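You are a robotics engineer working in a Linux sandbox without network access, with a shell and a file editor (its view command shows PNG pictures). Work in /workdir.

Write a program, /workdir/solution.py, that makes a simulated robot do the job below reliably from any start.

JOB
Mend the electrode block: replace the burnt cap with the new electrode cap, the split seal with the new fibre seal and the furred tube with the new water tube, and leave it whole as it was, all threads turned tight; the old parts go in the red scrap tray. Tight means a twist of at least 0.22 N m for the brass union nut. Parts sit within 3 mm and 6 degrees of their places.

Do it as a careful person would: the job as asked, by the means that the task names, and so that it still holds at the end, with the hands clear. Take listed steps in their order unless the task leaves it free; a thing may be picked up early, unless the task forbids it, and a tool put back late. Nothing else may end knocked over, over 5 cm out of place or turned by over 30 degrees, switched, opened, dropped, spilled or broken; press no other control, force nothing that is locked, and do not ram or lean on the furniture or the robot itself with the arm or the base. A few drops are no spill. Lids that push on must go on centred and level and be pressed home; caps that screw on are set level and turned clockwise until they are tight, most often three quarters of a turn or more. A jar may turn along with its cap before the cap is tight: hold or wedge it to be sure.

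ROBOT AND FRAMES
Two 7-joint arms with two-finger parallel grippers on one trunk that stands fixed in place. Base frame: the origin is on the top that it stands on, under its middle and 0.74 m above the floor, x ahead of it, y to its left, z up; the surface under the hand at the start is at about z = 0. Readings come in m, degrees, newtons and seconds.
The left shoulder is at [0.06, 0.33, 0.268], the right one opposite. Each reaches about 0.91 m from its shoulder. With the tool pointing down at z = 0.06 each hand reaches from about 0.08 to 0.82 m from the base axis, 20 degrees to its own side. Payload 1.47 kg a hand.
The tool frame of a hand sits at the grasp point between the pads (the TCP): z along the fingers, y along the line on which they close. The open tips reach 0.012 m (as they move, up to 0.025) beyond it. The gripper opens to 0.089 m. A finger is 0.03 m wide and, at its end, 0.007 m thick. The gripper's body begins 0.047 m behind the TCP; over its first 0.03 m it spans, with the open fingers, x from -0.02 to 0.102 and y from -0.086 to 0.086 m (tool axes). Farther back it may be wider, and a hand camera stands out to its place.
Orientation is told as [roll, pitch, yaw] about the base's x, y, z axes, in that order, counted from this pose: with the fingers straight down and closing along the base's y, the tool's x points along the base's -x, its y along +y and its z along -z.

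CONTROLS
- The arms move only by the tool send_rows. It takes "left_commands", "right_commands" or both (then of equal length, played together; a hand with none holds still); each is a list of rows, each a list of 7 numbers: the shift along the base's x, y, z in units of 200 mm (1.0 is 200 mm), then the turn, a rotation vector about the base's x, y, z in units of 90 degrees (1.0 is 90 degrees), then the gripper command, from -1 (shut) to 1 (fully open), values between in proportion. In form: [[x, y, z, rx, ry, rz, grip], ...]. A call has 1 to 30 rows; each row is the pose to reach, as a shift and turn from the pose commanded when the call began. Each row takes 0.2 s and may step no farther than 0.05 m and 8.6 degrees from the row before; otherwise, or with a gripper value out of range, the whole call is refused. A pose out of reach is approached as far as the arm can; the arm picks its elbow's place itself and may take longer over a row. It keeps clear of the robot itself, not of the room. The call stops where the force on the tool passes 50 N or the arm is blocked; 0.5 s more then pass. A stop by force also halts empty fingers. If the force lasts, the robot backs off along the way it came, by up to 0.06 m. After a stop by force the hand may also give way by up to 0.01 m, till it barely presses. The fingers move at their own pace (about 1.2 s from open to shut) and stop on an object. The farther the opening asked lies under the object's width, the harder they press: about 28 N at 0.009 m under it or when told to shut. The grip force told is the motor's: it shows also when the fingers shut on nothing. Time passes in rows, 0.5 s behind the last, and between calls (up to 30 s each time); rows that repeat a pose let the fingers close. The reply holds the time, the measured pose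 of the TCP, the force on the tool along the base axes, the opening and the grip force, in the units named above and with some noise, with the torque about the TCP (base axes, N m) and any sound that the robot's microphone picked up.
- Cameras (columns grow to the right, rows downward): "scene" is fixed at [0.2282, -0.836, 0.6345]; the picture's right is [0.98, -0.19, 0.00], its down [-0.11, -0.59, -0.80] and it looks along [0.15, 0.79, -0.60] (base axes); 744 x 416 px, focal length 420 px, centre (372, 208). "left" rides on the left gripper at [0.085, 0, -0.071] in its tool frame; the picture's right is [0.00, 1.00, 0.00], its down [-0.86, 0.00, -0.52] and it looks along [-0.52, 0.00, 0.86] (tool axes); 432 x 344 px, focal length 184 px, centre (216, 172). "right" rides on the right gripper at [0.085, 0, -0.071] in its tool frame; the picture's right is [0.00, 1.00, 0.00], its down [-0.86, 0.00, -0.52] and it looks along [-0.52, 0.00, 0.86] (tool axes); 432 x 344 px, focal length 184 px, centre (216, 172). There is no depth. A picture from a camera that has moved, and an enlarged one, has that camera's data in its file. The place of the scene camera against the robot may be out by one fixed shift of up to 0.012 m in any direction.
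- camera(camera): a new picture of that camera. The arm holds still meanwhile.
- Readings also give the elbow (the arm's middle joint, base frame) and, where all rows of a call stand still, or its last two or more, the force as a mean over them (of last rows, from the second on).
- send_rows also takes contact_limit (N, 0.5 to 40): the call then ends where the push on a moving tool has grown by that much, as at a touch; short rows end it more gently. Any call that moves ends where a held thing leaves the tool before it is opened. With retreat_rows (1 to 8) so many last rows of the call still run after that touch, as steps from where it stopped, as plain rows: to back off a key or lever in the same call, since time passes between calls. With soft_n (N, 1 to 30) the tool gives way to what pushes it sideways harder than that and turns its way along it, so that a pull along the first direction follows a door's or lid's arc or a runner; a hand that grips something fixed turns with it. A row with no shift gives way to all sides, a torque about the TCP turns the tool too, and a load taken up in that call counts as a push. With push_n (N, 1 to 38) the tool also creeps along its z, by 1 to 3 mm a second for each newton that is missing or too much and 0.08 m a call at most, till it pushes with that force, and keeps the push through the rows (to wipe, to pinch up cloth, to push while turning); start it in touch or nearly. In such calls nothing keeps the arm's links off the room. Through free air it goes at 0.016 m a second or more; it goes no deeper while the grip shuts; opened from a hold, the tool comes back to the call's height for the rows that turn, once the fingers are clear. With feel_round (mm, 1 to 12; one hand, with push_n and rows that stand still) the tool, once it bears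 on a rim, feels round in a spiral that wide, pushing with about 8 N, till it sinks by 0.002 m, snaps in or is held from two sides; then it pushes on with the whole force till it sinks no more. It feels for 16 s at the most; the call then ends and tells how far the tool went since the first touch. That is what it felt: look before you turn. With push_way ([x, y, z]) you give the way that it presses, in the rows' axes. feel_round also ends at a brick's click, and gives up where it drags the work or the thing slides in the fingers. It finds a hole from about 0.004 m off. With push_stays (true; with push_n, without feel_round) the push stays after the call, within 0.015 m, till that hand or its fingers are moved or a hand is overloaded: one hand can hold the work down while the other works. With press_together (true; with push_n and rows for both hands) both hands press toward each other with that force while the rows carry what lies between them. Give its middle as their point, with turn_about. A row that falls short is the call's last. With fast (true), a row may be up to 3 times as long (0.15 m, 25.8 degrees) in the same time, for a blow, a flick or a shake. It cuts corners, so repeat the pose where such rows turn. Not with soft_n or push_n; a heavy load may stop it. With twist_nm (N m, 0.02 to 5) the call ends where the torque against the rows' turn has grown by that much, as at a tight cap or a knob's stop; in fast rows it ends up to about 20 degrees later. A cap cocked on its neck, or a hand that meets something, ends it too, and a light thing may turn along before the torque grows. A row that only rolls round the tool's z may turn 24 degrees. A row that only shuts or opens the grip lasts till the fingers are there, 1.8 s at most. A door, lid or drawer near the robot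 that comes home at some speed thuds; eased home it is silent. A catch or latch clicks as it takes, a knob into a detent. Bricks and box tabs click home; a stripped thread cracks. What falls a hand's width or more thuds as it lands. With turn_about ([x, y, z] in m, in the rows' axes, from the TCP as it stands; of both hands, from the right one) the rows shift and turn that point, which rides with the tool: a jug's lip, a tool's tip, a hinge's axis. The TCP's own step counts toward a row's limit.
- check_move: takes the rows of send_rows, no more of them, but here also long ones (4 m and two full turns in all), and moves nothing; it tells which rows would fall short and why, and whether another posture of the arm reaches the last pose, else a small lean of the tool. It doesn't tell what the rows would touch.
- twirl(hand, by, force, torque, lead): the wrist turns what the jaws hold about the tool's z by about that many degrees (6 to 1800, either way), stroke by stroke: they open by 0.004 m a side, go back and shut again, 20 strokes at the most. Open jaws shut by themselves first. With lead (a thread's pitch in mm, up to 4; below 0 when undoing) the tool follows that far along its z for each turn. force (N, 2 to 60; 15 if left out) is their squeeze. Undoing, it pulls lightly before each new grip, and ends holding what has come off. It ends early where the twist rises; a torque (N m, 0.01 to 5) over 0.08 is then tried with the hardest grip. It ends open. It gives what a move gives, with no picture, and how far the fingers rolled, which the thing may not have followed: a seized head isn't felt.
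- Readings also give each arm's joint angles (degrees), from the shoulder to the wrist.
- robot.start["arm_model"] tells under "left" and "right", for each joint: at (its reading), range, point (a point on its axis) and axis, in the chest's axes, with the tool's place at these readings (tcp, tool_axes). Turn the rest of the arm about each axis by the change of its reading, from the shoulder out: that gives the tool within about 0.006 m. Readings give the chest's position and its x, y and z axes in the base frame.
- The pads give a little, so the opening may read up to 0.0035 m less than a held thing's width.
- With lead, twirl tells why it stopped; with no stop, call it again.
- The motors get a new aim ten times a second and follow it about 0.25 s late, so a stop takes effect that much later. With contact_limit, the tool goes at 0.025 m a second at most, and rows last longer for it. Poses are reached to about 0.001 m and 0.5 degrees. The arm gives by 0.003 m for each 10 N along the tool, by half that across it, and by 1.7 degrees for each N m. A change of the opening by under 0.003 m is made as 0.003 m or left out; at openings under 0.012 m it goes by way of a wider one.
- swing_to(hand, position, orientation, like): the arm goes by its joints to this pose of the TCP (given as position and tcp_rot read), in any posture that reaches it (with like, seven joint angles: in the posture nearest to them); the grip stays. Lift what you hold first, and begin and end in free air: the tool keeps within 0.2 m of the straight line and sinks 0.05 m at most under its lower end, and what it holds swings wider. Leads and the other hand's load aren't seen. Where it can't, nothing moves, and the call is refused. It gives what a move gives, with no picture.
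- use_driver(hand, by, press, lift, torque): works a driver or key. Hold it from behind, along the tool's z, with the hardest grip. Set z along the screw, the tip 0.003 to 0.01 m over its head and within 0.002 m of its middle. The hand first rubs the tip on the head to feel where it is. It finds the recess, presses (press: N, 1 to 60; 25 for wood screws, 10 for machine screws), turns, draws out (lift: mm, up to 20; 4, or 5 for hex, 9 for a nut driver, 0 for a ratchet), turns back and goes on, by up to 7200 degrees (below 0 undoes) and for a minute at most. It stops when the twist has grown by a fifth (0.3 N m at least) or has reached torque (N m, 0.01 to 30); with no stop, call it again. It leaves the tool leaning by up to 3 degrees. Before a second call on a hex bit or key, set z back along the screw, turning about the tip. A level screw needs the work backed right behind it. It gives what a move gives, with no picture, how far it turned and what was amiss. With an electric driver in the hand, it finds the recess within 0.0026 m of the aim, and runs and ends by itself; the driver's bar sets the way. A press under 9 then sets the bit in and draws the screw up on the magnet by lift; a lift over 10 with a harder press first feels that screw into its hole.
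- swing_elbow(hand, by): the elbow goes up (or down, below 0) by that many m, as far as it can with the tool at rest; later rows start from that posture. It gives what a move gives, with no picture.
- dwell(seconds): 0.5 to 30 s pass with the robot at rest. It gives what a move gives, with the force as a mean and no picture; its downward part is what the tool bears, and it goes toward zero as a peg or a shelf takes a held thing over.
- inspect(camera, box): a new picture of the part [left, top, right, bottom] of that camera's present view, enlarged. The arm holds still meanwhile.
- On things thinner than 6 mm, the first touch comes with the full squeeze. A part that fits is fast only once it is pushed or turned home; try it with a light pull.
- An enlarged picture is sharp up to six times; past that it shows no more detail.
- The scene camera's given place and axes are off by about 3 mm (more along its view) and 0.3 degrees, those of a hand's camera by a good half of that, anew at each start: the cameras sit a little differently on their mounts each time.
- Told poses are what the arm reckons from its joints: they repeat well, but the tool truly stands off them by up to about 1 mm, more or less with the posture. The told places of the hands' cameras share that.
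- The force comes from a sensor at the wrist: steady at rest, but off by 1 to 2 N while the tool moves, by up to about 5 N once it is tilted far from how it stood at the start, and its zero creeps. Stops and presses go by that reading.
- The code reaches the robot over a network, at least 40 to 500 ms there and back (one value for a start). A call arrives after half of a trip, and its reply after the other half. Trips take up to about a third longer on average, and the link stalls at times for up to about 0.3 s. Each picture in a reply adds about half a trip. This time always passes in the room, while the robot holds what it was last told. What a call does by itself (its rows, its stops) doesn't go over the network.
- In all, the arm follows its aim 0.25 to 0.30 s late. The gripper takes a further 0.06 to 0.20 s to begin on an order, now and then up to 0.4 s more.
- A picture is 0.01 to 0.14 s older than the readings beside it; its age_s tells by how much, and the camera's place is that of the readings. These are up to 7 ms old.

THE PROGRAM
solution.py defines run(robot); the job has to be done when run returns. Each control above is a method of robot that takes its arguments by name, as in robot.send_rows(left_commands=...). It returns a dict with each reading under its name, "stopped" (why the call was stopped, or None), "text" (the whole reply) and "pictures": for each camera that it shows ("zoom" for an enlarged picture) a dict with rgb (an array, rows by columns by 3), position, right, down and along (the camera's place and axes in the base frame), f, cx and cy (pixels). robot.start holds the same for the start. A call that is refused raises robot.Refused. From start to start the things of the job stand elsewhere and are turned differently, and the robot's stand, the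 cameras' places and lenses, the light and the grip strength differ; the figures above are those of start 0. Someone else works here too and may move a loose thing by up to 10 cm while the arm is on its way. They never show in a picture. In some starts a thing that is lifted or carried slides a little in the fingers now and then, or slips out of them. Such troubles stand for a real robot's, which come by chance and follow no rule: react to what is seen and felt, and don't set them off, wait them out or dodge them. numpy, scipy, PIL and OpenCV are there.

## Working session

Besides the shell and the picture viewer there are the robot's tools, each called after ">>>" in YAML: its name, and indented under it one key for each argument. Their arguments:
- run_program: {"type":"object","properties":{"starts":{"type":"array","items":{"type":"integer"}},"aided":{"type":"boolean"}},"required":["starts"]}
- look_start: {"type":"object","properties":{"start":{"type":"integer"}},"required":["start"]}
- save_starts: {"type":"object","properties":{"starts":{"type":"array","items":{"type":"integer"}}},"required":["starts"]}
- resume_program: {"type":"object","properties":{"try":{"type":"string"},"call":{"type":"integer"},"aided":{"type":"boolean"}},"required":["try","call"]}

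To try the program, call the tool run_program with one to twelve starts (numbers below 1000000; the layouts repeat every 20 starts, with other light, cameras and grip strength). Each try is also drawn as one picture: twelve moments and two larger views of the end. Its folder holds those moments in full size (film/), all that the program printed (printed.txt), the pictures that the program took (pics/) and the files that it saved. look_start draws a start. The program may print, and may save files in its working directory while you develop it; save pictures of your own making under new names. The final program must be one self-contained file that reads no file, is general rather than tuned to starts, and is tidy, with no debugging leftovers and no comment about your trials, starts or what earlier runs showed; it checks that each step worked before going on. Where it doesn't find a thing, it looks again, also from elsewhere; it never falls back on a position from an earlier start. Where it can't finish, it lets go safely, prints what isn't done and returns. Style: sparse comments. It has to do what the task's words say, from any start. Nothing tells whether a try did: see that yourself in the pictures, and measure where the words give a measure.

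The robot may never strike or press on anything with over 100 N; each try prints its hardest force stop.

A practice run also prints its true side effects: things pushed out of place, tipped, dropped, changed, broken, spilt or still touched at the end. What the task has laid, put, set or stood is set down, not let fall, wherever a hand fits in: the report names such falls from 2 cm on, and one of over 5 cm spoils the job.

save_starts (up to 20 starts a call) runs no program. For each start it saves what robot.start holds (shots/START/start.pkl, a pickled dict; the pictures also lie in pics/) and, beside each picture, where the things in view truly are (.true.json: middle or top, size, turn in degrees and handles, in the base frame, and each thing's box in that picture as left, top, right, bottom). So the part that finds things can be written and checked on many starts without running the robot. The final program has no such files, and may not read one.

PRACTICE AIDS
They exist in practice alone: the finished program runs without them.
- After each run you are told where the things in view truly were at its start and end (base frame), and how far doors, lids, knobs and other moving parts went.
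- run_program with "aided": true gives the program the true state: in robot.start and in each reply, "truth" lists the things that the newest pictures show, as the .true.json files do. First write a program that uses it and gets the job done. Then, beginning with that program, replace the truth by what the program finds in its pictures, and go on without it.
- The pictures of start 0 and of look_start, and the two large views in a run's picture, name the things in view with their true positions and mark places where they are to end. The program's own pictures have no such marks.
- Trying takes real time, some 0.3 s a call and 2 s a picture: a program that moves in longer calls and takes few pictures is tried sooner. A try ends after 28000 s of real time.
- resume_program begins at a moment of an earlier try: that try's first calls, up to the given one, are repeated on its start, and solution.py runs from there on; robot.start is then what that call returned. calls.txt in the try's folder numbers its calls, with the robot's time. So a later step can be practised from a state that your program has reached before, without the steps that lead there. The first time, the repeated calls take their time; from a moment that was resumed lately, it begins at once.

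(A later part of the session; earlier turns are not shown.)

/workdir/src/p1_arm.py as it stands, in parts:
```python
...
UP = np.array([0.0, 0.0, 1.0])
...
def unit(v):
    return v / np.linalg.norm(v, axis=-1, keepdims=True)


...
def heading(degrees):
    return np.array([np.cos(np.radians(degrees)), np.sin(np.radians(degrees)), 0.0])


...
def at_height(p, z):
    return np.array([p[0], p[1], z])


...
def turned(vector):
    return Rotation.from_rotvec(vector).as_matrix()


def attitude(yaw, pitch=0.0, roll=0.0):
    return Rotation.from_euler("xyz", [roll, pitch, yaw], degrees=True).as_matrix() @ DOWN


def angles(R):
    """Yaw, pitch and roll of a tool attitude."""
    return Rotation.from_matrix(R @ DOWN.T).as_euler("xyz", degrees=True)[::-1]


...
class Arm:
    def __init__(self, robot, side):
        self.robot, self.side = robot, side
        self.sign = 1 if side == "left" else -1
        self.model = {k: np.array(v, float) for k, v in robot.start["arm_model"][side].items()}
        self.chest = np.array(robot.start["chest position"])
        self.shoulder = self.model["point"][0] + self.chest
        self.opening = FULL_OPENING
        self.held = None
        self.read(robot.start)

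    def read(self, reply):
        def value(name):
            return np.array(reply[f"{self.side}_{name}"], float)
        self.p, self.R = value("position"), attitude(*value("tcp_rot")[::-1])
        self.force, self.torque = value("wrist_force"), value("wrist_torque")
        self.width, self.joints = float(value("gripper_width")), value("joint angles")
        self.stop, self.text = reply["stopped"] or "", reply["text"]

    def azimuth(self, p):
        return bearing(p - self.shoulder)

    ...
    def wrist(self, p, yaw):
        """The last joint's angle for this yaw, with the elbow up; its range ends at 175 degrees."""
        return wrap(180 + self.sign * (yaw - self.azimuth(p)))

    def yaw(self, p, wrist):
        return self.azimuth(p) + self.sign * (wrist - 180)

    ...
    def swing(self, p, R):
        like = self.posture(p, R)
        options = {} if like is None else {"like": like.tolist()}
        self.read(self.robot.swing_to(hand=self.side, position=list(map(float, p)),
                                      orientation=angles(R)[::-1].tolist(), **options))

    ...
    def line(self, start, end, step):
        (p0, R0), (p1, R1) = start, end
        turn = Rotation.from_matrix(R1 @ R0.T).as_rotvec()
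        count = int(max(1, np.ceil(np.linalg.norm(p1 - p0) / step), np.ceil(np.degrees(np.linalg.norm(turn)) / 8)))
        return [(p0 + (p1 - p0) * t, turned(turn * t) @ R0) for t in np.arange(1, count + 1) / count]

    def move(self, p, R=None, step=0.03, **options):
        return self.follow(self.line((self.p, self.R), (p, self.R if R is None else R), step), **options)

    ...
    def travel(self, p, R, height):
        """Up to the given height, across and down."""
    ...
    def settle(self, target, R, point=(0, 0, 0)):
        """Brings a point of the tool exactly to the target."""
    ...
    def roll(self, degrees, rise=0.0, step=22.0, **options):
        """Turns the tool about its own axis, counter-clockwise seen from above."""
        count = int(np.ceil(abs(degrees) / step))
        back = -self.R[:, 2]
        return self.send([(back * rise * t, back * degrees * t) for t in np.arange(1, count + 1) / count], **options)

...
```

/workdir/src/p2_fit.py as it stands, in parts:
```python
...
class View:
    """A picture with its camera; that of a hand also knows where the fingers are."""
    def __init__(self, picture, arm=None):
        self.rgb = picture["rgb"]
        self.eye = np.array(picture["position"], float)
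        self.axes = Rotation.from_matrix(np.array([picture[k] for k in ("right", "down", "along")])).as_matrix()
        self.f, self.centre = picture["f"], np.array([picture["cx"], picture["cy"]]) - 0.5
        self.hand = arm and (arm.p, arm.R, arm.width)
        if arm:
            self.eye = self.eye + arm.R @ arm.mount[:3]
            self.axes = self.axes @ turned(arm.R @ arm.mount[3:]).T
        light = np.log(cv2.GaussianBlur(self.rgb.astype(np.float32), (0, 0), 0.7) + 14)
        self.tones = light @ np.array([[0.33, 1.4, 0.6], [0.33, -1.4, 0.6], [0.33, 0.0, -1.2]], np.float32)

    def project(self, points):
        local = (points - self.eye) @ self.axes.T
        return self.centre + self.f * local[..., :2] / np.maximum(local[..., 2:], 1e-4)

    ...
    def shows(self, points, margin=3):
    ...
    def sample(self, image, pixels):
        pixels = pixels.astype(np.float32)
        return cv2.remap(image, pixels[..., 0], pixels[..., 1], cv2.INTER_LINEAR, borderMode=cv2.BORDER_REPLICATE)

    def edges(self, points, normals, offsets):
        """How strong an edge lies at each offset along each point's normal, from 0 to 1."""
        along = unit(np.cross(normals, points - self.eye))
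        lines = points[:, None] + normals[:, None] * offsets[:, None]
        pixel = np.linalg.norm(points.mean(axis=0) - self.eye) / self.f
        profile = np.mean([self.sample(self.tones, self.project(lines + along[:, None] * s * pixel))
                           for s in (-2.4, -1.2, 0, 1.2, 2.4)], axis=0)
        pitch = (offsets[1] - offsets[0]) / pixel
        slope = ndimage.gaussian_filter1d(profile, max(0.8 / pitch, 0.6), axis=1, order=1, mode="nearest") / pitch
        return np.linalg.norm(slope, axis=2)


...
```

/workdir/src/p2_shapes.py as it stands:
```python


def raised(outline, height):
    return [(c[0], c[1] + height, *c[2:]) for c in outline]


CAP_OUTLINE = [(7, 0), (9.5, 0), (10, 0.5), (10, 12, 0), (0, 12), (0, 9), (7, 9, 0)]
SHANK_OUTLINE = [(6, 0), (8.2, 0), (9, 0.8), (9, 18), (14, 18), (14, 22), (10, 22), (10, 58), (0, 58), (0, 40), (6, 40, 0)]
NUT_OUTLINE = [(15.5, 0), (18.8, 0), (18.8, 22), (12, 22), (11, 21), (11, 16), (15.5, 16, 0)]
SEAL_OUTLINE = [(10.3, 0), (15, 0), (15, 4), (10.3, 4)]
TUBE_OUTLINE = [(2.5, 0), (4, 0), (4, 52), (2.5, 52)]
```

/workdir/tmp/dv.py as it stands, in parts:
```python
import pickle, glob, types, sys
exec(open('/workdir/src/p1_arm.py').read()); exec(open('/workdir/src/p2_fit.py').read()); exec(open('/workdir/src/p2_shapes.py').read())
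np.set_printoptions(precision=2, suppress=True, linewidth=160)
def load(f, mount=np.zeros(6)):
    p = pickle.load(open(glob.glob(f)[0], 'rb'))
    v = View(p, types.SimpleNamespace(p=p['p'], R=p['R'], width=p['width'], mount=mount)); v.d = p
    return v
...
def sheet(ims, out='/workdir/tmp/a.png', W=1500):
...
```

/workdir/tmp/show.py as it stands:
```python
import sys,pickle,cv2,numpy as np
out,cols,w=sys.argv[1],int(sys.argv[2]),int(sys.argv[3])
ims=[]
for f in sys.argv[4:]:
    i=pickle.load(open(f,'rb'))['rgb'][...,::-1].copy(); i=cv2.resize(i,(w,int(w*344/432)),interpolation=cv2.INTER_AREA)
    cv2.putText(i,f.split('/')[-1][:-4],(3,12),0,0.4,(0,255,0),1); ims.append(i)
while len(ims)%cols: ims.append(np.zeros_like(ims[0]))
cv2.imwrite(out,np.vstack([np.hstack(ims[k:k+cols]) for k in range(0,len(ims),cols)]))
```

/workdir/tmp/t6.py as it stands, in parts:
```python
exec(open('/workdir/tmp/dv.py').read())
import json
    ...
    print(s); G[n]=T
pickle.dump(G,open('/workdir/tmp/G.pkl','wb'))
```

View /workdir/tmp/a.png

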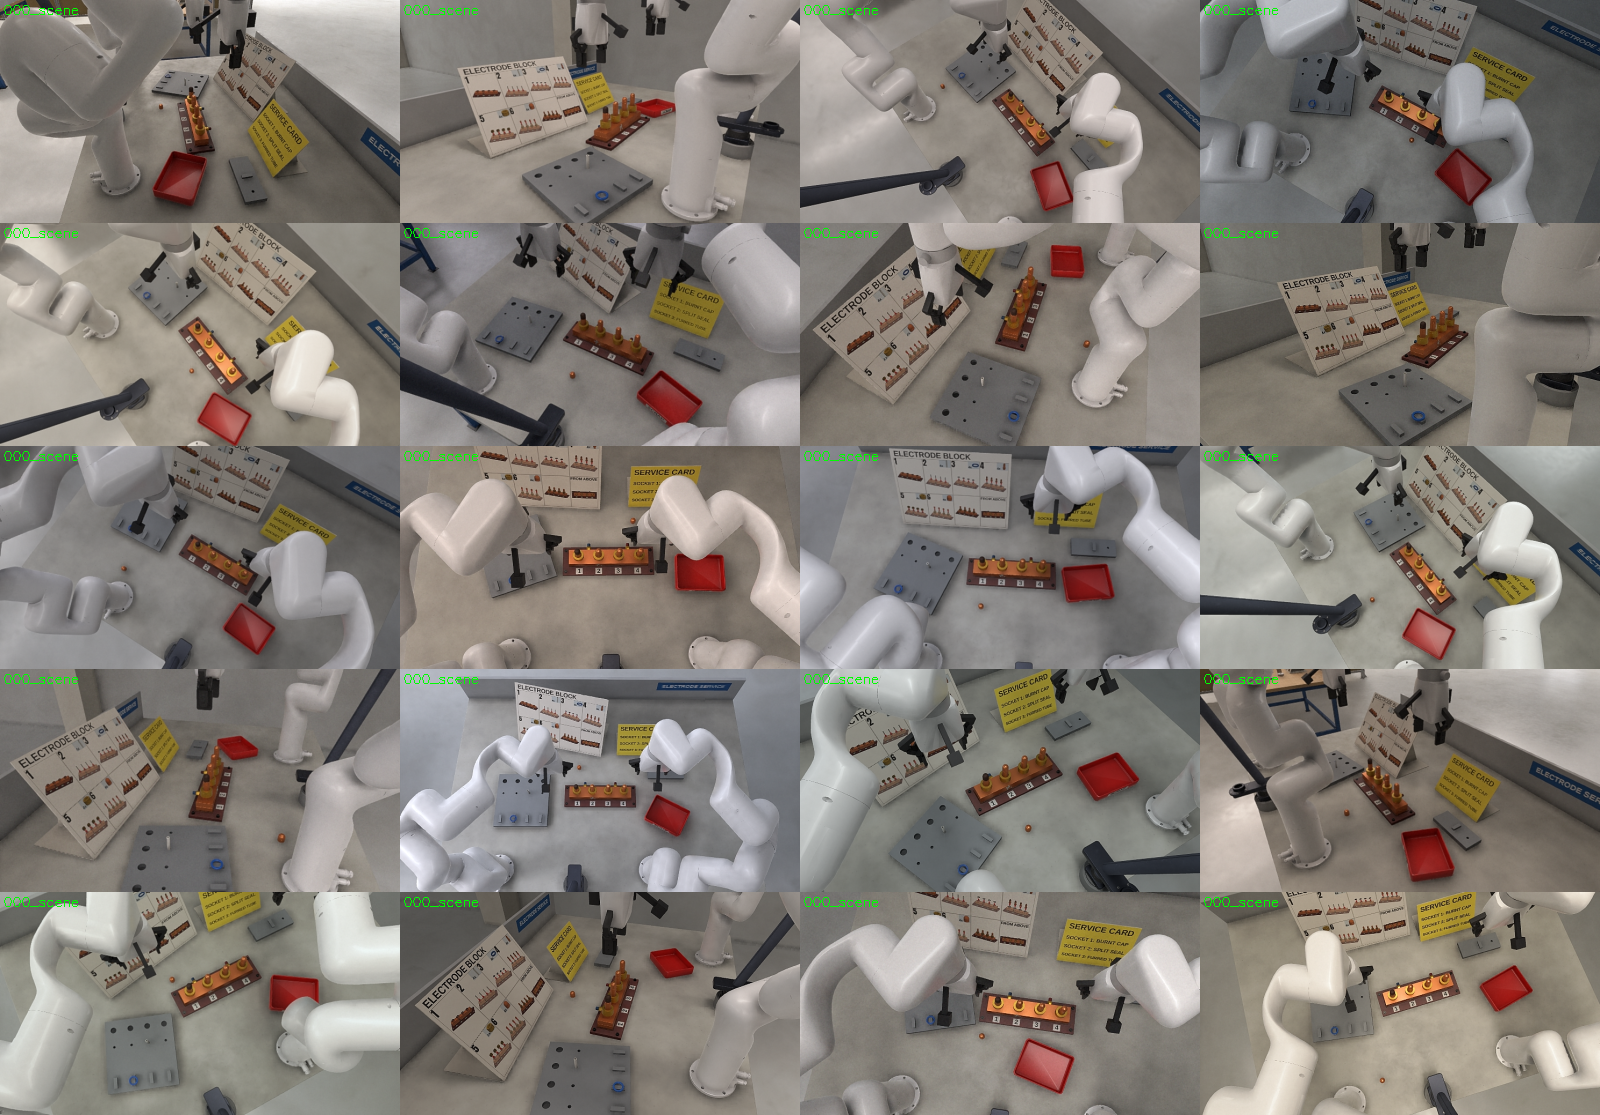

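```bash
cd /workdir && cat > tmp/exp.py <<'EOF'

def run(robot):
    L, Rr = Arm(robot, 'left'), Arm(robot, 'right')
    def check(A, poses):
        rows=[[*map(float,(p-A.p)/0.2),*map(float,Rotation.from_matrix(R@A.R.T).as_rotvec(degrees=True)/90),0.0] for p,R in poses]
        return robot.check_move(**{A.side+'_commands':rows})
    p=Rr.shoulder*[1,1,0]+0.33*heading(-50)+[0,0,.3]; Rr.swing(p,attitude(Rr.yaw(p,-120)))
    first=True
    for w in (0,40,-90):
        p=L.shoulder*[1,1,0]+0.3*heading(20)+[0,0,.19]; L.swing(p,attitude(L.yaw(p,w)))
        for r in (0.10,0.12,0.14,0.16,0.18,0.19,0.20):
            out=[]
            for lean in (0,5,10,15,20,25,30,35):
                g=L.shoulder*[1,1,0]+r*heading(20)+[0,0,.027]
                R=turned(heading(110)*np.radians(lean))@attitude(L.yaw(g,w))
                res=check(L,[(g-R[:,2]*0.14,R),(g-R[:,2]*0.06,R),(g,R)])
                t=res['text']
                if first: print(res.keys(),t,R[:,2],angles(R)); first=False
                ok='short' not in t
                out.append((lean,'ok' if ok else 'x'))
                if ok: print(w,r,lean,t[:150]); break
                last=t
            else: print(w,r,'none',last[:300])
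    p=L.shoulder*[1,1,0]+0.33*heading(80)+[0,0,.3]; L.swing(p,attitude(L.yaw(p,-120)))
    for w in (0,90,-90,135):
        p=np.array([0.3,0.15,0.19]); Rr.swing(p,attitude(Rr.yaw(p,w)))
        for g in ([.17,.38,.027],[.2,.37,.027],[.22,.36,.05],[.24,.42,.027],[.12,.21,.027]):
            g=np.array(g)
            for lean in (0,5,10,15,20,30):
                R=turned(heading(Rr.azimuth(g)+90)*np.radians(-lean))@attitude(Rr.yaw(g,w))
                t=check(Rr,[(g-R[:,2]*0.14,R),(g-R[:,2]*0.06,R),(g,R)])['text']
                if 'short' not in t: print('R',w,g,lean); break
            else: print('R',w,g,'none',t[:300])
EOF
cat src/p1_arm.py tmp/exp.py > solution.py
```

```text
(no output)
```

>>> run_program:
  starts: [8]
  aided: true

```text
start 8: the program ran to its end; ended at 40 s after 185 calls; force stops 0; side effects: none; picture: runs/015_start8/film.png
truly, at the start (base frame, m): electrode shank middle [0.4, 0.155, 0.081], turned -90.0 degrees; fibre seal middle [0.329, 0.439, 0.028], turned -86.0 degrees; electrode shank middle [0.4, 0.085, 0.081], turned -90.0 degrees; water tube middle [0.455, 0.387, 0.032], turned -86.0 degrees; electrode shank middle [0.4, 0.015, 0.081], turned -90.0 degrees; electrode shank middle [0.4, -0.055, 0.081], turned -90.0 degrees; brass union nut middle [0.4, 0.155, 0.065], turned -90.0 degrees; electrode cap middle [0.17, 0.376, 0.011], turned -38.0 degrees; brass union nut middle [0.4, 0.085, 0.065], turned -90.0 degrees; electrode cap middle [0.4, 0.085, 0.117], turned -90.0 degrees; brass union nut middle [0.4, 0.015, 0.065], turned -90.0 degrees; electrode cap middle [0.4, 0.015, 0.117], turned -90.0 degrees; brass union nut middle [0.4, -0.055, 0.065], turned -90.0 degrees; electrode cap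 middle [0.4, -0.055, 0.117], turned -90.0 degrees; burnt cap middle [0.4, 0.155, 0.117], turned -90.0 degrees; scrap tray top [0.233, -0.185, 0.004], turned -94.0 degrees
truly, at the end (base frame, m): electrode shank middle [0.4, 0.155, 0.081], turned -90.0 degrees; fibre seal middle [0.329, 0.439, 0.028], turned -86.0 degrees; electrode shank middle [0.4, 0.085, 0.081], turned -90.0 degrees; water tube middle [0.455, 0.387, 0.032], turned -86.0 degrees; electrode shank middle [0.4, 0.015, 0.081], turned -90.0 degrees; electrode shank middle [0.4, -0.055, 0.081], turned -90.0 degrees; brass union nut middle [0.4, 0.155, 0.065], turned -90.0 degrees; electrode cap middle [0.17, 0.376, 0.011], turned -38.0 degrees; brass union nut middle [0.4, 0.085, 0.065], turned -90.0 degrees; electrode cap middle [0.4, 0.085, 0.117], turned -90.0 degrees; brass union nut middle [0.4, 0.015, 0.065], turned -90.0 degrees; electrode cap middle [0.4, 0.015, 0.117], turned -90.0 degrees; brass union nut middle [0.4, -0.055, 0.065], turned -90.0 degrees; electrode cap middle [0.4, -0.055, 0.117], turned -90.0 degrees; burnt cap middle [0.4, 0.155, 0.117], turned -90.0 degrees; grey parts board middle [0.423, 0.415, 0.013], turned -86.0 degrees
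re; it does with the tool turned by [15.0, -3.0, 0.0] degrees about the base axes)
R 90 [0.24  0.42  0.027] none right hand would fall short: row 1, 2, 3 (row 1: the arm would meet the other arm; short by 0.074 m and 11.0 degrees; no clear posture reaches the last pose from here; it does with the tool turned by [15.0, -3.0, 0.0] degrees about the base axes)
R 90 [0.12  0.21  0.027] 15
R -90 [0.17  0.38  0.027] none right hand would fall short: row 1, 2, 3 (row 1: the arm would meet the other arm; short by 0.093 m and 15.0 degrees; no clear posture reaches the last pose from here)
R -90 [0.2   0.37  0.027] none right hand would fall short: row 1, 2, 3 (row 1: the arm would meet the other arm; short by 0.07 m and 12.0 degrees; no clear posture reaches the last pose from here; it does with the tool turned by [5.0, 25.0, 15.0] degrees about the base axes)
R -90 [0.22 0.36 0.05] none right hand would fall short: row 1, 2, 3 (row 1: the arm would meet the other arm; short by 0.082 m and 15.0 degrees; no clear posture reaches the last pose from here; it does with the tool turned by [6.0, 25.0, 15.0] degrees about the base axes)
R -90 [0.24  0.42  0.027] none right hand would fall short: row 1, 2, 3 (row 1: the arm would meet the other arm; short by 0.14 m and 21.0 degrees; no clear posture reaches the last pose from here; it does with the tool turned by [3.0, 13.0, 7.0] degrees about the base axes)
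R -90 [0.12  0.21  0.027] 15
R 135 [0.17  0.38  0.027] none right hand would fall short: row 1, 2, 3 (row 1: the arm would meet the other arm; short by 0.093 m and 15.0 degrees; no clear posture reaches the last pose from here)
R 135 [0.2   0.37  0.027] none right hand would fall short: row 1, 2, 3 (row 1: the arm would meet the other arm; short by 0.062 m and 10.0 degrees; no clear posture reaches the last pose from here; it does with the tool turned by [3.0, 13.0, 7.0] degrees about the base axes)
R 135 [0.22 0.36 0.05] none right hand would fall short: row 1, 2, 3 (row 1: the arm would meet the other arm; short by 0.047 m and 9.0 degrees; no clear posture reaches the last pose from here; it does with the tool turned by [-8.0, 11.0, 5.0] degrees about the base axes)
R 135 [0.24  0.42  0.027] none right hand would fall short: row 1, 2, 3 (row 1: the arm would meet the other arm; short by 0.066 m and 10.0 degrees; no clear posture reaches the last pose from here; it does with the tool turned by [3.0, 13.0, 7.0] degrees about the base axes)
R 135 [0.12  0.21  0.027] 15
```

```bash
cd /workdir && cut -c1-230 runs/015_start8/printed.txt | head -36
```

```text
dict_keys(['stopped', 'text', 'left hand would fall short', 'truth', 'pictures']) left hand would fall short: row 1, 2, 3 (row 1: the arm would meet the robot's body; short by 0.028 m and 0.0 degrees; no clear posture reaches the 
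0 0.1 20 every row is in reach
0 0.12 15 every row is in reach
0 0.14 10 every row is in reach
0 0.16 5 every row is in reach
0 0.18 0 every row is in reach
0 0.19 0 every row is in reach
0 0.2 0 every row is in reach
40 0.1 none left hand would fall short: row 3 (row 3: the arm would meet the robot's body; short by 0.03 m and 0.0 degrees; no clear posture reaches the last pose from here)
40 0.12 15 every row is in reach
40 0.14 10 every row is in reach
40 0.16 5 every row is in reach
40 0.18 0 every row is in reach
40 0.19 0 every row is in reach
40 0.2 0 every row is in reach
-90 0.1 none left hand would fall short: row 3 (row 3: the arm would meet the robot's body; short by 0.055 m and 0.0 degrees; no clear posture reaches the last pose from here)
-90 0.12 none left hand would fall short: row 3 (row 3: the arm would meet the robot's body; short by 0.024 m and 0.0 degrees; no clear posture reaches the last pose from here; it does with the tool turned by [-10.0, 28.0, 0.0] de
-90 0.14 20 every row is in reach
-90 0.16 5 every row is in reach
-90 0.18 0 every row is in reach
-90 0.19 0 every row is in reach
-90 0.2 0 every row is in reach
R 0 [0.17  0.38  0.027] none right hand would fall short: row 1, 2, 3 (row 1: the arm would meet the other arm; short by 0.082 m and 13.0 degrees; no clear posture reaches the last pose from here)
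R 0 [0.2   0.37  0.027] none right hand would fall short: row 1, 2, 3 (row 1: the arm would meet the other arm; short by 0.05 m and 9.0 degrees; no clear posture reaches the last pose from here; it does with the tool turned by [5.
R 0 [0.22 0.36 0.05] none right hand would fall short: row 1, 2, 3 (row 1: the arm would meet the other arm; short by 0.039 m and 7.0 degrees; no clear posture reaches the last pose from here; it does with the tool turned by [3.0,
R 0 [0.24  0.42  0.027] none right hand would fall short: row 1, 2, 3 (row 1: the arm would meet the other arm; short by 0.102 m and 15.0 degrees; no clear posture reaches the last pose from here; it does with the tool turned by [
R 0 [0.12  0.21  0.027] 20
R 90 [0.17  0.38  0.027] none right hand would fall short: row 1, 2, 3 (row 1: the arm would meet the other arm; short by 0.079 m and 13.0 degrees; no clear posture reaches the last pose from here; it does with the tool turned by 
R 90 [0.2   0.37  0.027] none right hand would fall short: row 1, 2, 3 (row 1: the arm would meet the other arm; short by 0.051 m and 9.0 degrees; no clear posture reaches the last pose from here; it does with the tool turned by [
R 90 [0.22 0.36 0.05] none right hand would fall short: row 1, 2, 3 (row 1: the arm would meet the other arm; short by 0.04 m and 8.0 degrees; no clear posture reaches the last pose from here; it does with the tool turned by [15.0
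R 90 [0.24  0.42  0.027] none right hand would fall short: row 1, 2, 3 (row 1: the arm would meet the other arm; short by 0.074 m and 11.0 degrees; no clear posture reaches the last pose from here; it does with the tool turned by 
R 90 [0.12  0.21  0.027] 15
R -90 [0.17  0.38  0.027] none right hand would fall short: row 1, 2, 3 (row 1: the arm would meet the other arm; short by 0.093 m and 15.0 degrees; no clear posture reaches the last pose from here)
R -90 [0.2   0.37  0.027] none right hand would fall short: row 1, 2, 3 (row 1: the arm would meet the other arm; short by 0.07 m and 12.0 degrees; no clear posture reaches the last pose from here; it does with the tool turned by 
R -90 [0.22 0.36 0.05] none right hand would fall short: row 1, 2, 3 (row 1: the arm would meet the other arm; short by 0.082 m and 15.0 degrees; no clear posture reaches the last pose from here; it does with the tool turned by [6
R -90 [0.24  0.42  0.027] none right hand would fall short: row 1, 2, 3 (row 1: the arm would meet the other arm; short by 0.14 m and 21.0 degrees; no clear posture reaches the last pose from here; it does with the tool turned by 
```

```bash
cd /workdir
cat > tmp/t7.py <<'EOF'
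exec(open('/workdir/tmp/dv.py').read())
G=pickle.load(open('/workdir/tmp/G.pkl','rb'))
ims=[]
for n in (1,7,9,13,16,17,6,15,18,19):
    S=pickle.load(open(f'/workdir/shots/{n}/start.pkl','rb')); v=View(S['pictures']['scene'])
    X,Y=np.meshgrid(np.arange(0.8,0.2,-0.002),np.arange(0.7,-0.6,-0.002),indexing='ij')
    P=np.stack([X,Y,0*X],-1); im=v.sample(v.rgb,v.project(P))[...,::-1].copy()
    for x in (0.5,0.6,0.7): cv2.line(im,(0,int((0.8-x)/0.002)),(650,int((0.8-x)/0.002)),(0,255,0),1)
    cv2.line(im,(350,0),(350,300),(0,255,0),1)
    cv2.putText(im,str(n),(3,15),0,0.6,(0,0,255),2); ims.append(im)
sheet(ims,W=1302)
EOF
python tmp/t7.py
```

```text
(no output)
```

View /workdir/tmp/a.png

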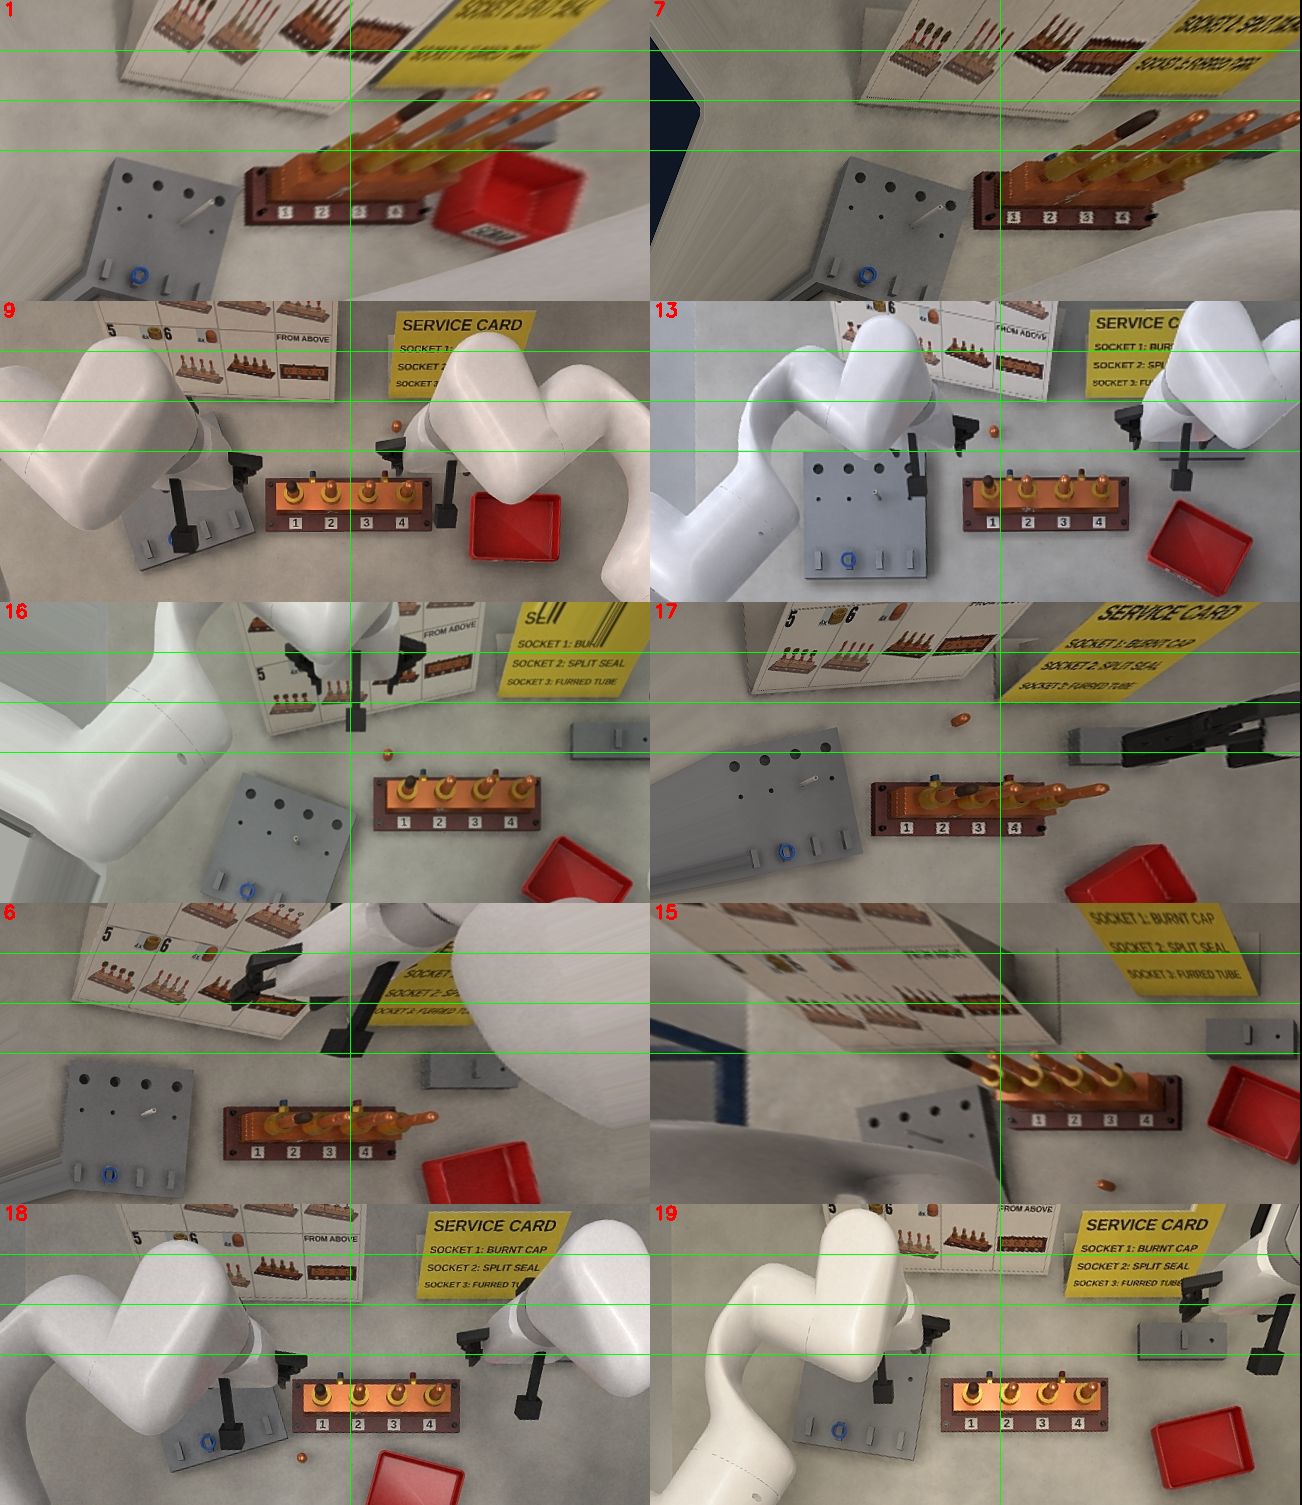

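```bash
cd /workdir
python - <<'EOF'
import re
s=open('/workdir/src/p1_arm.py').read()
s=s.replace('''        self.held = None
        self.read(robot.start)
''','''        self.held = None
        self.mount = np.zeros(6)
        self.read(robot.start)
        self.first_view = View(robot.start["pictures"][side], self)
''')
s+='''
    def look(self, point=None, radius=0.03):
        """A wide picture, or an enlarged one of what lies within the radius of a point."""
        if point is None:
            return View(self.robot.camera(camera=self.side)["pictures"][self.side], self)
        view = self.first_view
        p, R, _ = view.hand
        point = p + R @ self.R.T @ (point - self.p)
        size = np.array(view.rgb.shape[1::-1])
        half = size * np.clip(view.f * radius / ((point - view.eye) @ view.axes[2]) / size[1], 1 / 12, 1 / 2)
        middle = np.clip(view.project(point), half, size - half)
        box = np.round(np.r_[middle - half, middle + half]).astype(int).tolist()
        return View(self.robot.inspect(camera=self.side, box=box)["pictures"]["zoom"], self)
'''
open('/workdir/src/p1_arm.py','w').write(s)
s=open('/workdir/src/p2_fit.py').read()
s=s.replace('''        light = np.log(cv2.GaussianBlur(self.rgb.astype(np.float32), (0, 0), 0.7) + 14)
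        self.tones = light @ np.array([[0.33, 1.4, 0.6], [0.33, -1.4, 0.6], [0.33, 0.0, -1.2]], np.float32)
''','''        self.smooth = cv2.GaussianBlur(self.rgb.astype(np.float32), (0, 0), 0.7)
        self.tones = self.smooth @ np.array([[0.33, 1.0, 0.45], [0.33, -1.0, 0.45], [0.33, 0.0, -0.9]], np.float32)
''')
s=s.replace('''        return np.linalg.norm(slope, axis=2)
''','''        light = ndimage.uniform_filter1d(profile[..., 0], 31, axis=1, mode="nearest")
        return np.linalg.norm(slope, axis=2) / (light + 14)
''')
open('/workdir/src/p2_fit.py','w').write(s)
EOF
cat > src/dev_hook.py <<'EOF'


import pickle, sys
np.set_printoptions(precision=2, suppress=True, linewidth=200)
DEV = dict(n=0, truth=None, clock=0, calls=0)
_look, _read = Arm.look, Arm.read
def look(self, point=None, radius=0.03):
    v = _look(self, point, radius)
    name = sys._getframe(1).f_code.co_name
    if name.startswith('<'): name = sys._getframe(2).f_code.co_name
    r = DEV['reply']; pic = r['pictures']['zoom' if point is not None else self.side]
    pickle.dump(dict(pic, name=name, side=self.side, p=self.p, R=self.R, width=self.width, truth=r.get('truth'), P=point, joints=self.joints,
                     mount=self.mount, held=self.held and self.held.name, call=DEV['calls']), open(f"{DEV['n']:03d}_{name}.pkl", 'wb'))
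    DEV['n'] += 1; DEV['truth'] = r.get('truth')
    return v
Arm.look = look
def log(*a): print(f"[{DEV['clock']:.0f}s c{DEV['calls']} p{DEV['n'] - 1}]", *a)
class Spy:
    def __init__(self, robot): self.r, self.start, self.Refused = robot, robot.start, robot.Refused
    def __getattr__(self, name):
        def call(**k):
            DEV['calls'] += 1
            r = DEV['reply'] = getattr(self.r, name)(**k)
            DEV['clock'] = r.get('clock', DEV['clock'])
            extra = [l[:200] for l in r['text'].split('\n') if l.startswith('heard') or 'short' in l or 'left the tool' in l or 'blocked' in l]
            if extra: log(name, extra)
            return r
        return call
_run = run
def run(robot):
    if 'arm_model' not in robot.start: robot.start['arm_model'] = pickle.load(open('/workdir/shots/0/start.pkl', 'rb'))['arm_model']
    DEV['start'] = robot.start
    _run(Spy(robot))
EOF
cat > tmp/exp.py <<'EOF'

def run(robot):
    L, Rr = Arm(robot, 'left'), Arm(robot, 'right')
    def park(A):
        p = at_height(A.shoulder + 0.33 * heading(A.sign * 50), 0.3); A.swing(p, attitude(A.yaw(p, -120)))
    def survey(A):
        for az, w in ((20, 135), (-35, -135)):
            p = at_height(A.shoulder + 0.3 * heading(A.sign * az), 0.36); A.swing(p, attitude(A.yaw(p, w), 15)); A.look()
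    def cal(A, s):
        for w, z in ((-90, .24), (90, .24), (90, .16), (-90, .16)):
            p = at_height(s, z)
            if z > 0.2 and w < 0: A.travel(p, attitude(A.yaw(p, w)), 0.24)
            else:
                d = A.sign * (w - A.wrist(A.p, angles(A.R)[0]))
                if abs(d) > 5: A.roll(d)
            A.settle(p, attitude(A.yaw(p, w)))
            A.look(at_height(s, 0.09), 0.04)
        j = A.joints; A.read(robot.swing_elbow(hand=A.side, by=0.3)); log(j, A.joints, A.p - p)
        A.move(at_height(A.p, 0.22))
    park(Rr); survey(L)
    s = at_height([t for t in robot.start['truth'] + DEV['truth'] if t['name'] == 'burnt cap'][0]['centre'], 0) - [0, 0.07, 0]
    cal(L, s); park(L); survey(Rr); cal(Rr, s)
EOF
cat src/p1_arm.py src/p2_fit.py tmp/exp.py src/dev_hook.py > solution.py
```

```text
(no output)
```

>>> run_program:
  starts: [22]
  aided: true

```text
start 22: the program ran to its end; ended at 88 s after 55 calls; force stops 0; side effects: none; picture: runs/016_start22/film.png
truly, at the start (base frame, m): electrode shank middle [0.4, 0.105, 0.081], turned -90.0 degrees; fibre seal middle [0.3, 0.35, 0.028], turned -86.0 degrees; electrode shank middle [0.4, 0.035, 0.081], turned -90.0 degrees; water tube middle [0.426, 0.299, 0.032], turned -86.0 degrees; electrode shank middle [0.4, -0.035, 0.081], turned -90.0 degrees; electrode shank middle [0.4, -0.105, 0.081], turned -90.0 degrees; brass union nut middle [0.4, 0.105, 0.065], turned -90.0 degrees; electrode cap middle [0.197, 0.367, 0.011], turned 102.0 degrees; brass union nut middle [0.4, 0.035, 0.065], turned -90.0 degrees; electrode cap middle [0.4, 0.035, 0.117], turned -90.0 degrees; brass union nut middle [0.4, -0.035, 0.065], turned -90.0 degrees; electrode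 cap middle [0.4, -0.035, 0.117], turned -90.0 degrees; brass union nut middle [0.4, -0.105, 0.065], turned -90.0 degrees; electrode cap middle [0.4, -0.105, 0.117], turned -90.0 degrees; burnt cap middle [0.4, 0.105, 0.117], turned -90.0 degrees; scrap tray top [0.307, -0.291, 0.004], turned -110.0 degrees
truly, at the end (base frame, m): electrode shank middle [0.4, 0.105, 0.081], turned -90.0 degrees; fibre seal middle [0.3, 0.35, 0.028], turned -86.0 degrees; electrode shank middle [0.4, 0.035, 0.081], turned -90.0 degrees; water tube middle [0.426, 0.299, 0.032], turned -86.0 degrees; electrode shank middle [0.4, -0.035, 0.081], turned -90.0 degrees; electrode shank middle [0.4, -0.105, 0.081], turned -90.0 degrees; brass union nut middle [0.4, 0.105, 0.065], turned -90.0 degrees; electrode cap middle [0.197, 0.367, 0.011], turned 102.0 degrees; brass union nut middle [0.4, 0.035, 0.065], turned -90.0 degrees; electrode cap middle [0.4, 0.035, 0.117], turned -90.0 degrees; brass union nut middle [0.4, -0.035, 0.065], turned -90.0 degrees; electrode cap middle [0.4, -0.035, 0.117], turned -90.0 degrees; brass union nut middle [0.4, -0.105, 0.065], turned -90.0 degrees; electrode cap middle [0.4, -0.105, 0.117], turned -90.0 degrees; burnt cap middle [0.4, 0.105, 0.117], turned -90.0 degrees; scrap tray top [0.307, -0.291, 0.004], turned -110.0 degrees
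[42s c26 p5] [ 19.3   1.   21.8 127.7  -0.7  51.3 -89.4] [ 19.3   1.   21.8 127.7  -0.7  51.3 -89.4] [-0.  0. -0.]
[86s c54 p11] [ 23.2  10.8  25.2 116.4  -5.8  54.1 -85.7] [ 23.1  10.8  25.2 116.5  -5.8  54.1 -85.7] [-0.  0.  0.]
```

```bash
cd /workdir && python tmp/show.py tmp/a.png 4 432 runs/016_start22/*survey.pkl
```

```text
(no output)
```

View /workdir/tmp/a.png

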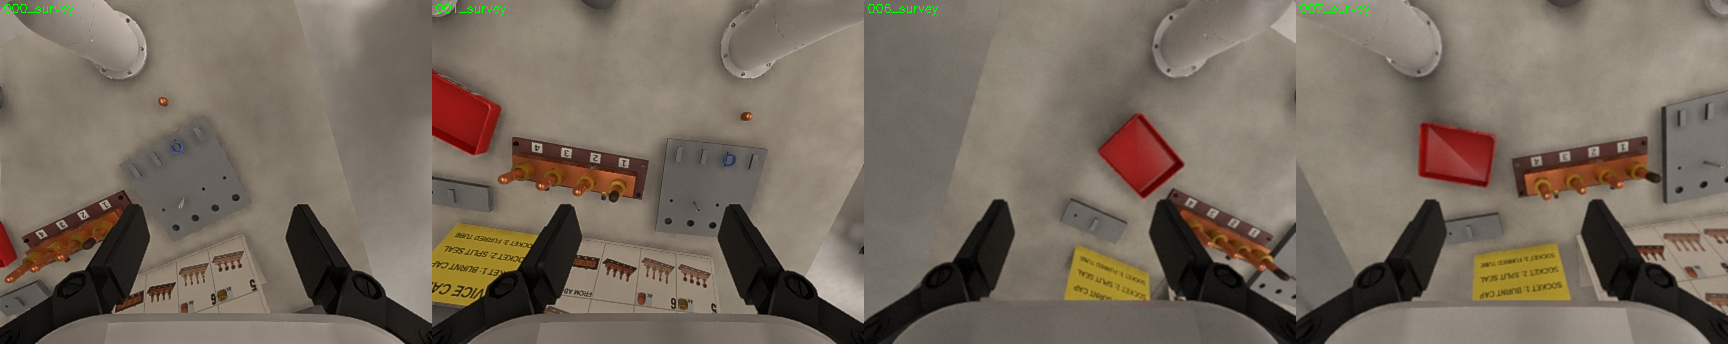

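```bash
cd /workdir && cat > tmp/t8.py <<'EOF'
exec(open('/workdir/tmp/dv.py').read())
G=pickle.load(open('/workdir/tmp/G.pkl','rb'))
def hsv_of(v):
    rgb=v.smooth; 
    h=cv2.cvtColor(rgb/255,cv2.COLOR_RGB2HSV); grey=(h[...,1]<0.3)&(h[...,2]>0.2); grey[200:]=False
    w=np.median(rgb[grey],axis=0)
    return cv2.cvtColor(rgb/w.astype(np.float32),cv2.COLOR_RGB2HSV),w
out={}
for n in range(20):
    S=pickle.load(open(f'/workdir/shots/{n}/start.pkl','rb'))
    for side in ('left','right'):
        v=View(S['pictures'][side],types.SimpleNamespace(p=np.array(S[side+'_position']),R=attitude(*S[side+'_tcp_rot'][::-1]),width=0.0888,mount=np.zeros(6)))
        H,w=hsv_of(v); out.setdefault('white',[]).append(w)
        T=G[n]; b=T['burnt cap'][0]; tube,yaw=T['water tube']; X,Y=heading(yaw),heading(yaw+90)
        e=unit(at_height(v.eye-b,0))
        pts={'burnt':b,'cap':T['electrode cap'][0],'tray':T['scrap tray'][0],'seal':T['fibre seal'][0]+0.0125*X,'tube':tube+UP*0.012,'hole':at_height(tube+0.06*Y,.019),'small':at_height(tube-0.06*X,.019),'board':at_height(tube-0.05*Y,.019),
             'nut':at_height(b+e*0.015,0.074),'block':at_height(b+[0,-0.105,0],0.046),'plate':at_height(b+[-0.045,-0.105,0],0.012),'cap2':b-[0,0.07,0]}
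        for k,p in pts.items():
            if v.shows(p[None])[0] and v.project(p)[1]<290: out.setdefault(k,[]).append(v.sample(H,v.project(p)[None,None])[0,0])
for k,a in out.items():
    a=np.array(a)
    if k!='white': a[:,0]=(a[:,0]+60)%360-60
    print(k,len(a),*[np.percentile(a[:,i],[0,10,50,90,100]) for i in range(3)])
EOF
python tmp/t8.py
```

```text
white 40 [110.38 122.31 138.32 162.47 185.74] [ 98.35 118.2  132.6  153.76 176.62] [ 85.19 107.91 123.52 143.07 157.76]
burnt 38 [ 8.49 10.97 14.   17.3  21.76] [0.26 0.28 0.33 0.41 0.52] [0.27 0.31 0.4  0.48 0.52]
seal 16 [218.68 220.07 221.63 222.21 222.57] [0.29 0.46 0.61 0.65 0.68] [0.71 0.78 0.86 0.99 1.  ]
tube 26 [ 29.42 129.97 222.72 237.7  287.58] [0.01 0.01 0.03 0.04 0.05] [0.65 0.69 0.77 0.86 1.14]
hole 34 [152.21 205.32 220.88 238.58 289.82] [0.02 0.06 0.09 0.14 0.16] [0.13 0.17 0.29 0.39 0.47]
small 21 [ 68.64 211.86 222.21 237.01 275.39] [0.01 0.04 0.1  0.15 0.17] [0.16 0.2  0.35 0.55 0.62]
board 27 [215.21 217.61 220.36 222.78 225.92] [0.06 0.07 0.1  0.11 0.12] [0.78 0.81 0.9  1.05 1.08]
nut 39 [28.05 33.39 35.95 38.93 41.45] [0.63 0.66 0.72 0.81 0.89] [0.7  0.78 0.93 1.18 1.49]
block 39 [18.99 19.85 20.71 28.87 34.79] [0.55 0.63 0.67 0.72 0.75] [0.73 0.79 0.96 1.19 1.82]
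plate 39 [ -4.46  -3.23  -0.47 236.63 281.26] [0.25 0.28 0.32 0.36 0.39] [0.51 0.55 0.63 0.72 0.79]
cap2 38 [19.52 20.68 21.76 23.36 30.12] [0.33 0.48 0.6  0.71 0.78] [0.79 0.84 1.23 1.47 1.68]
tray 19 [-0.94 -0.56  0.48  1.07 10.77] [0.67 0.7  0.77 0.83 0.85] [1.04 1.08 1.13 1.2  1.22]
cap 22 [19.02 20.13 21.61 22.68 24.51] [0.46 0.51 0.59 0.71 0.72] [0.79 0.83 1.1  1.55 1.84]
```

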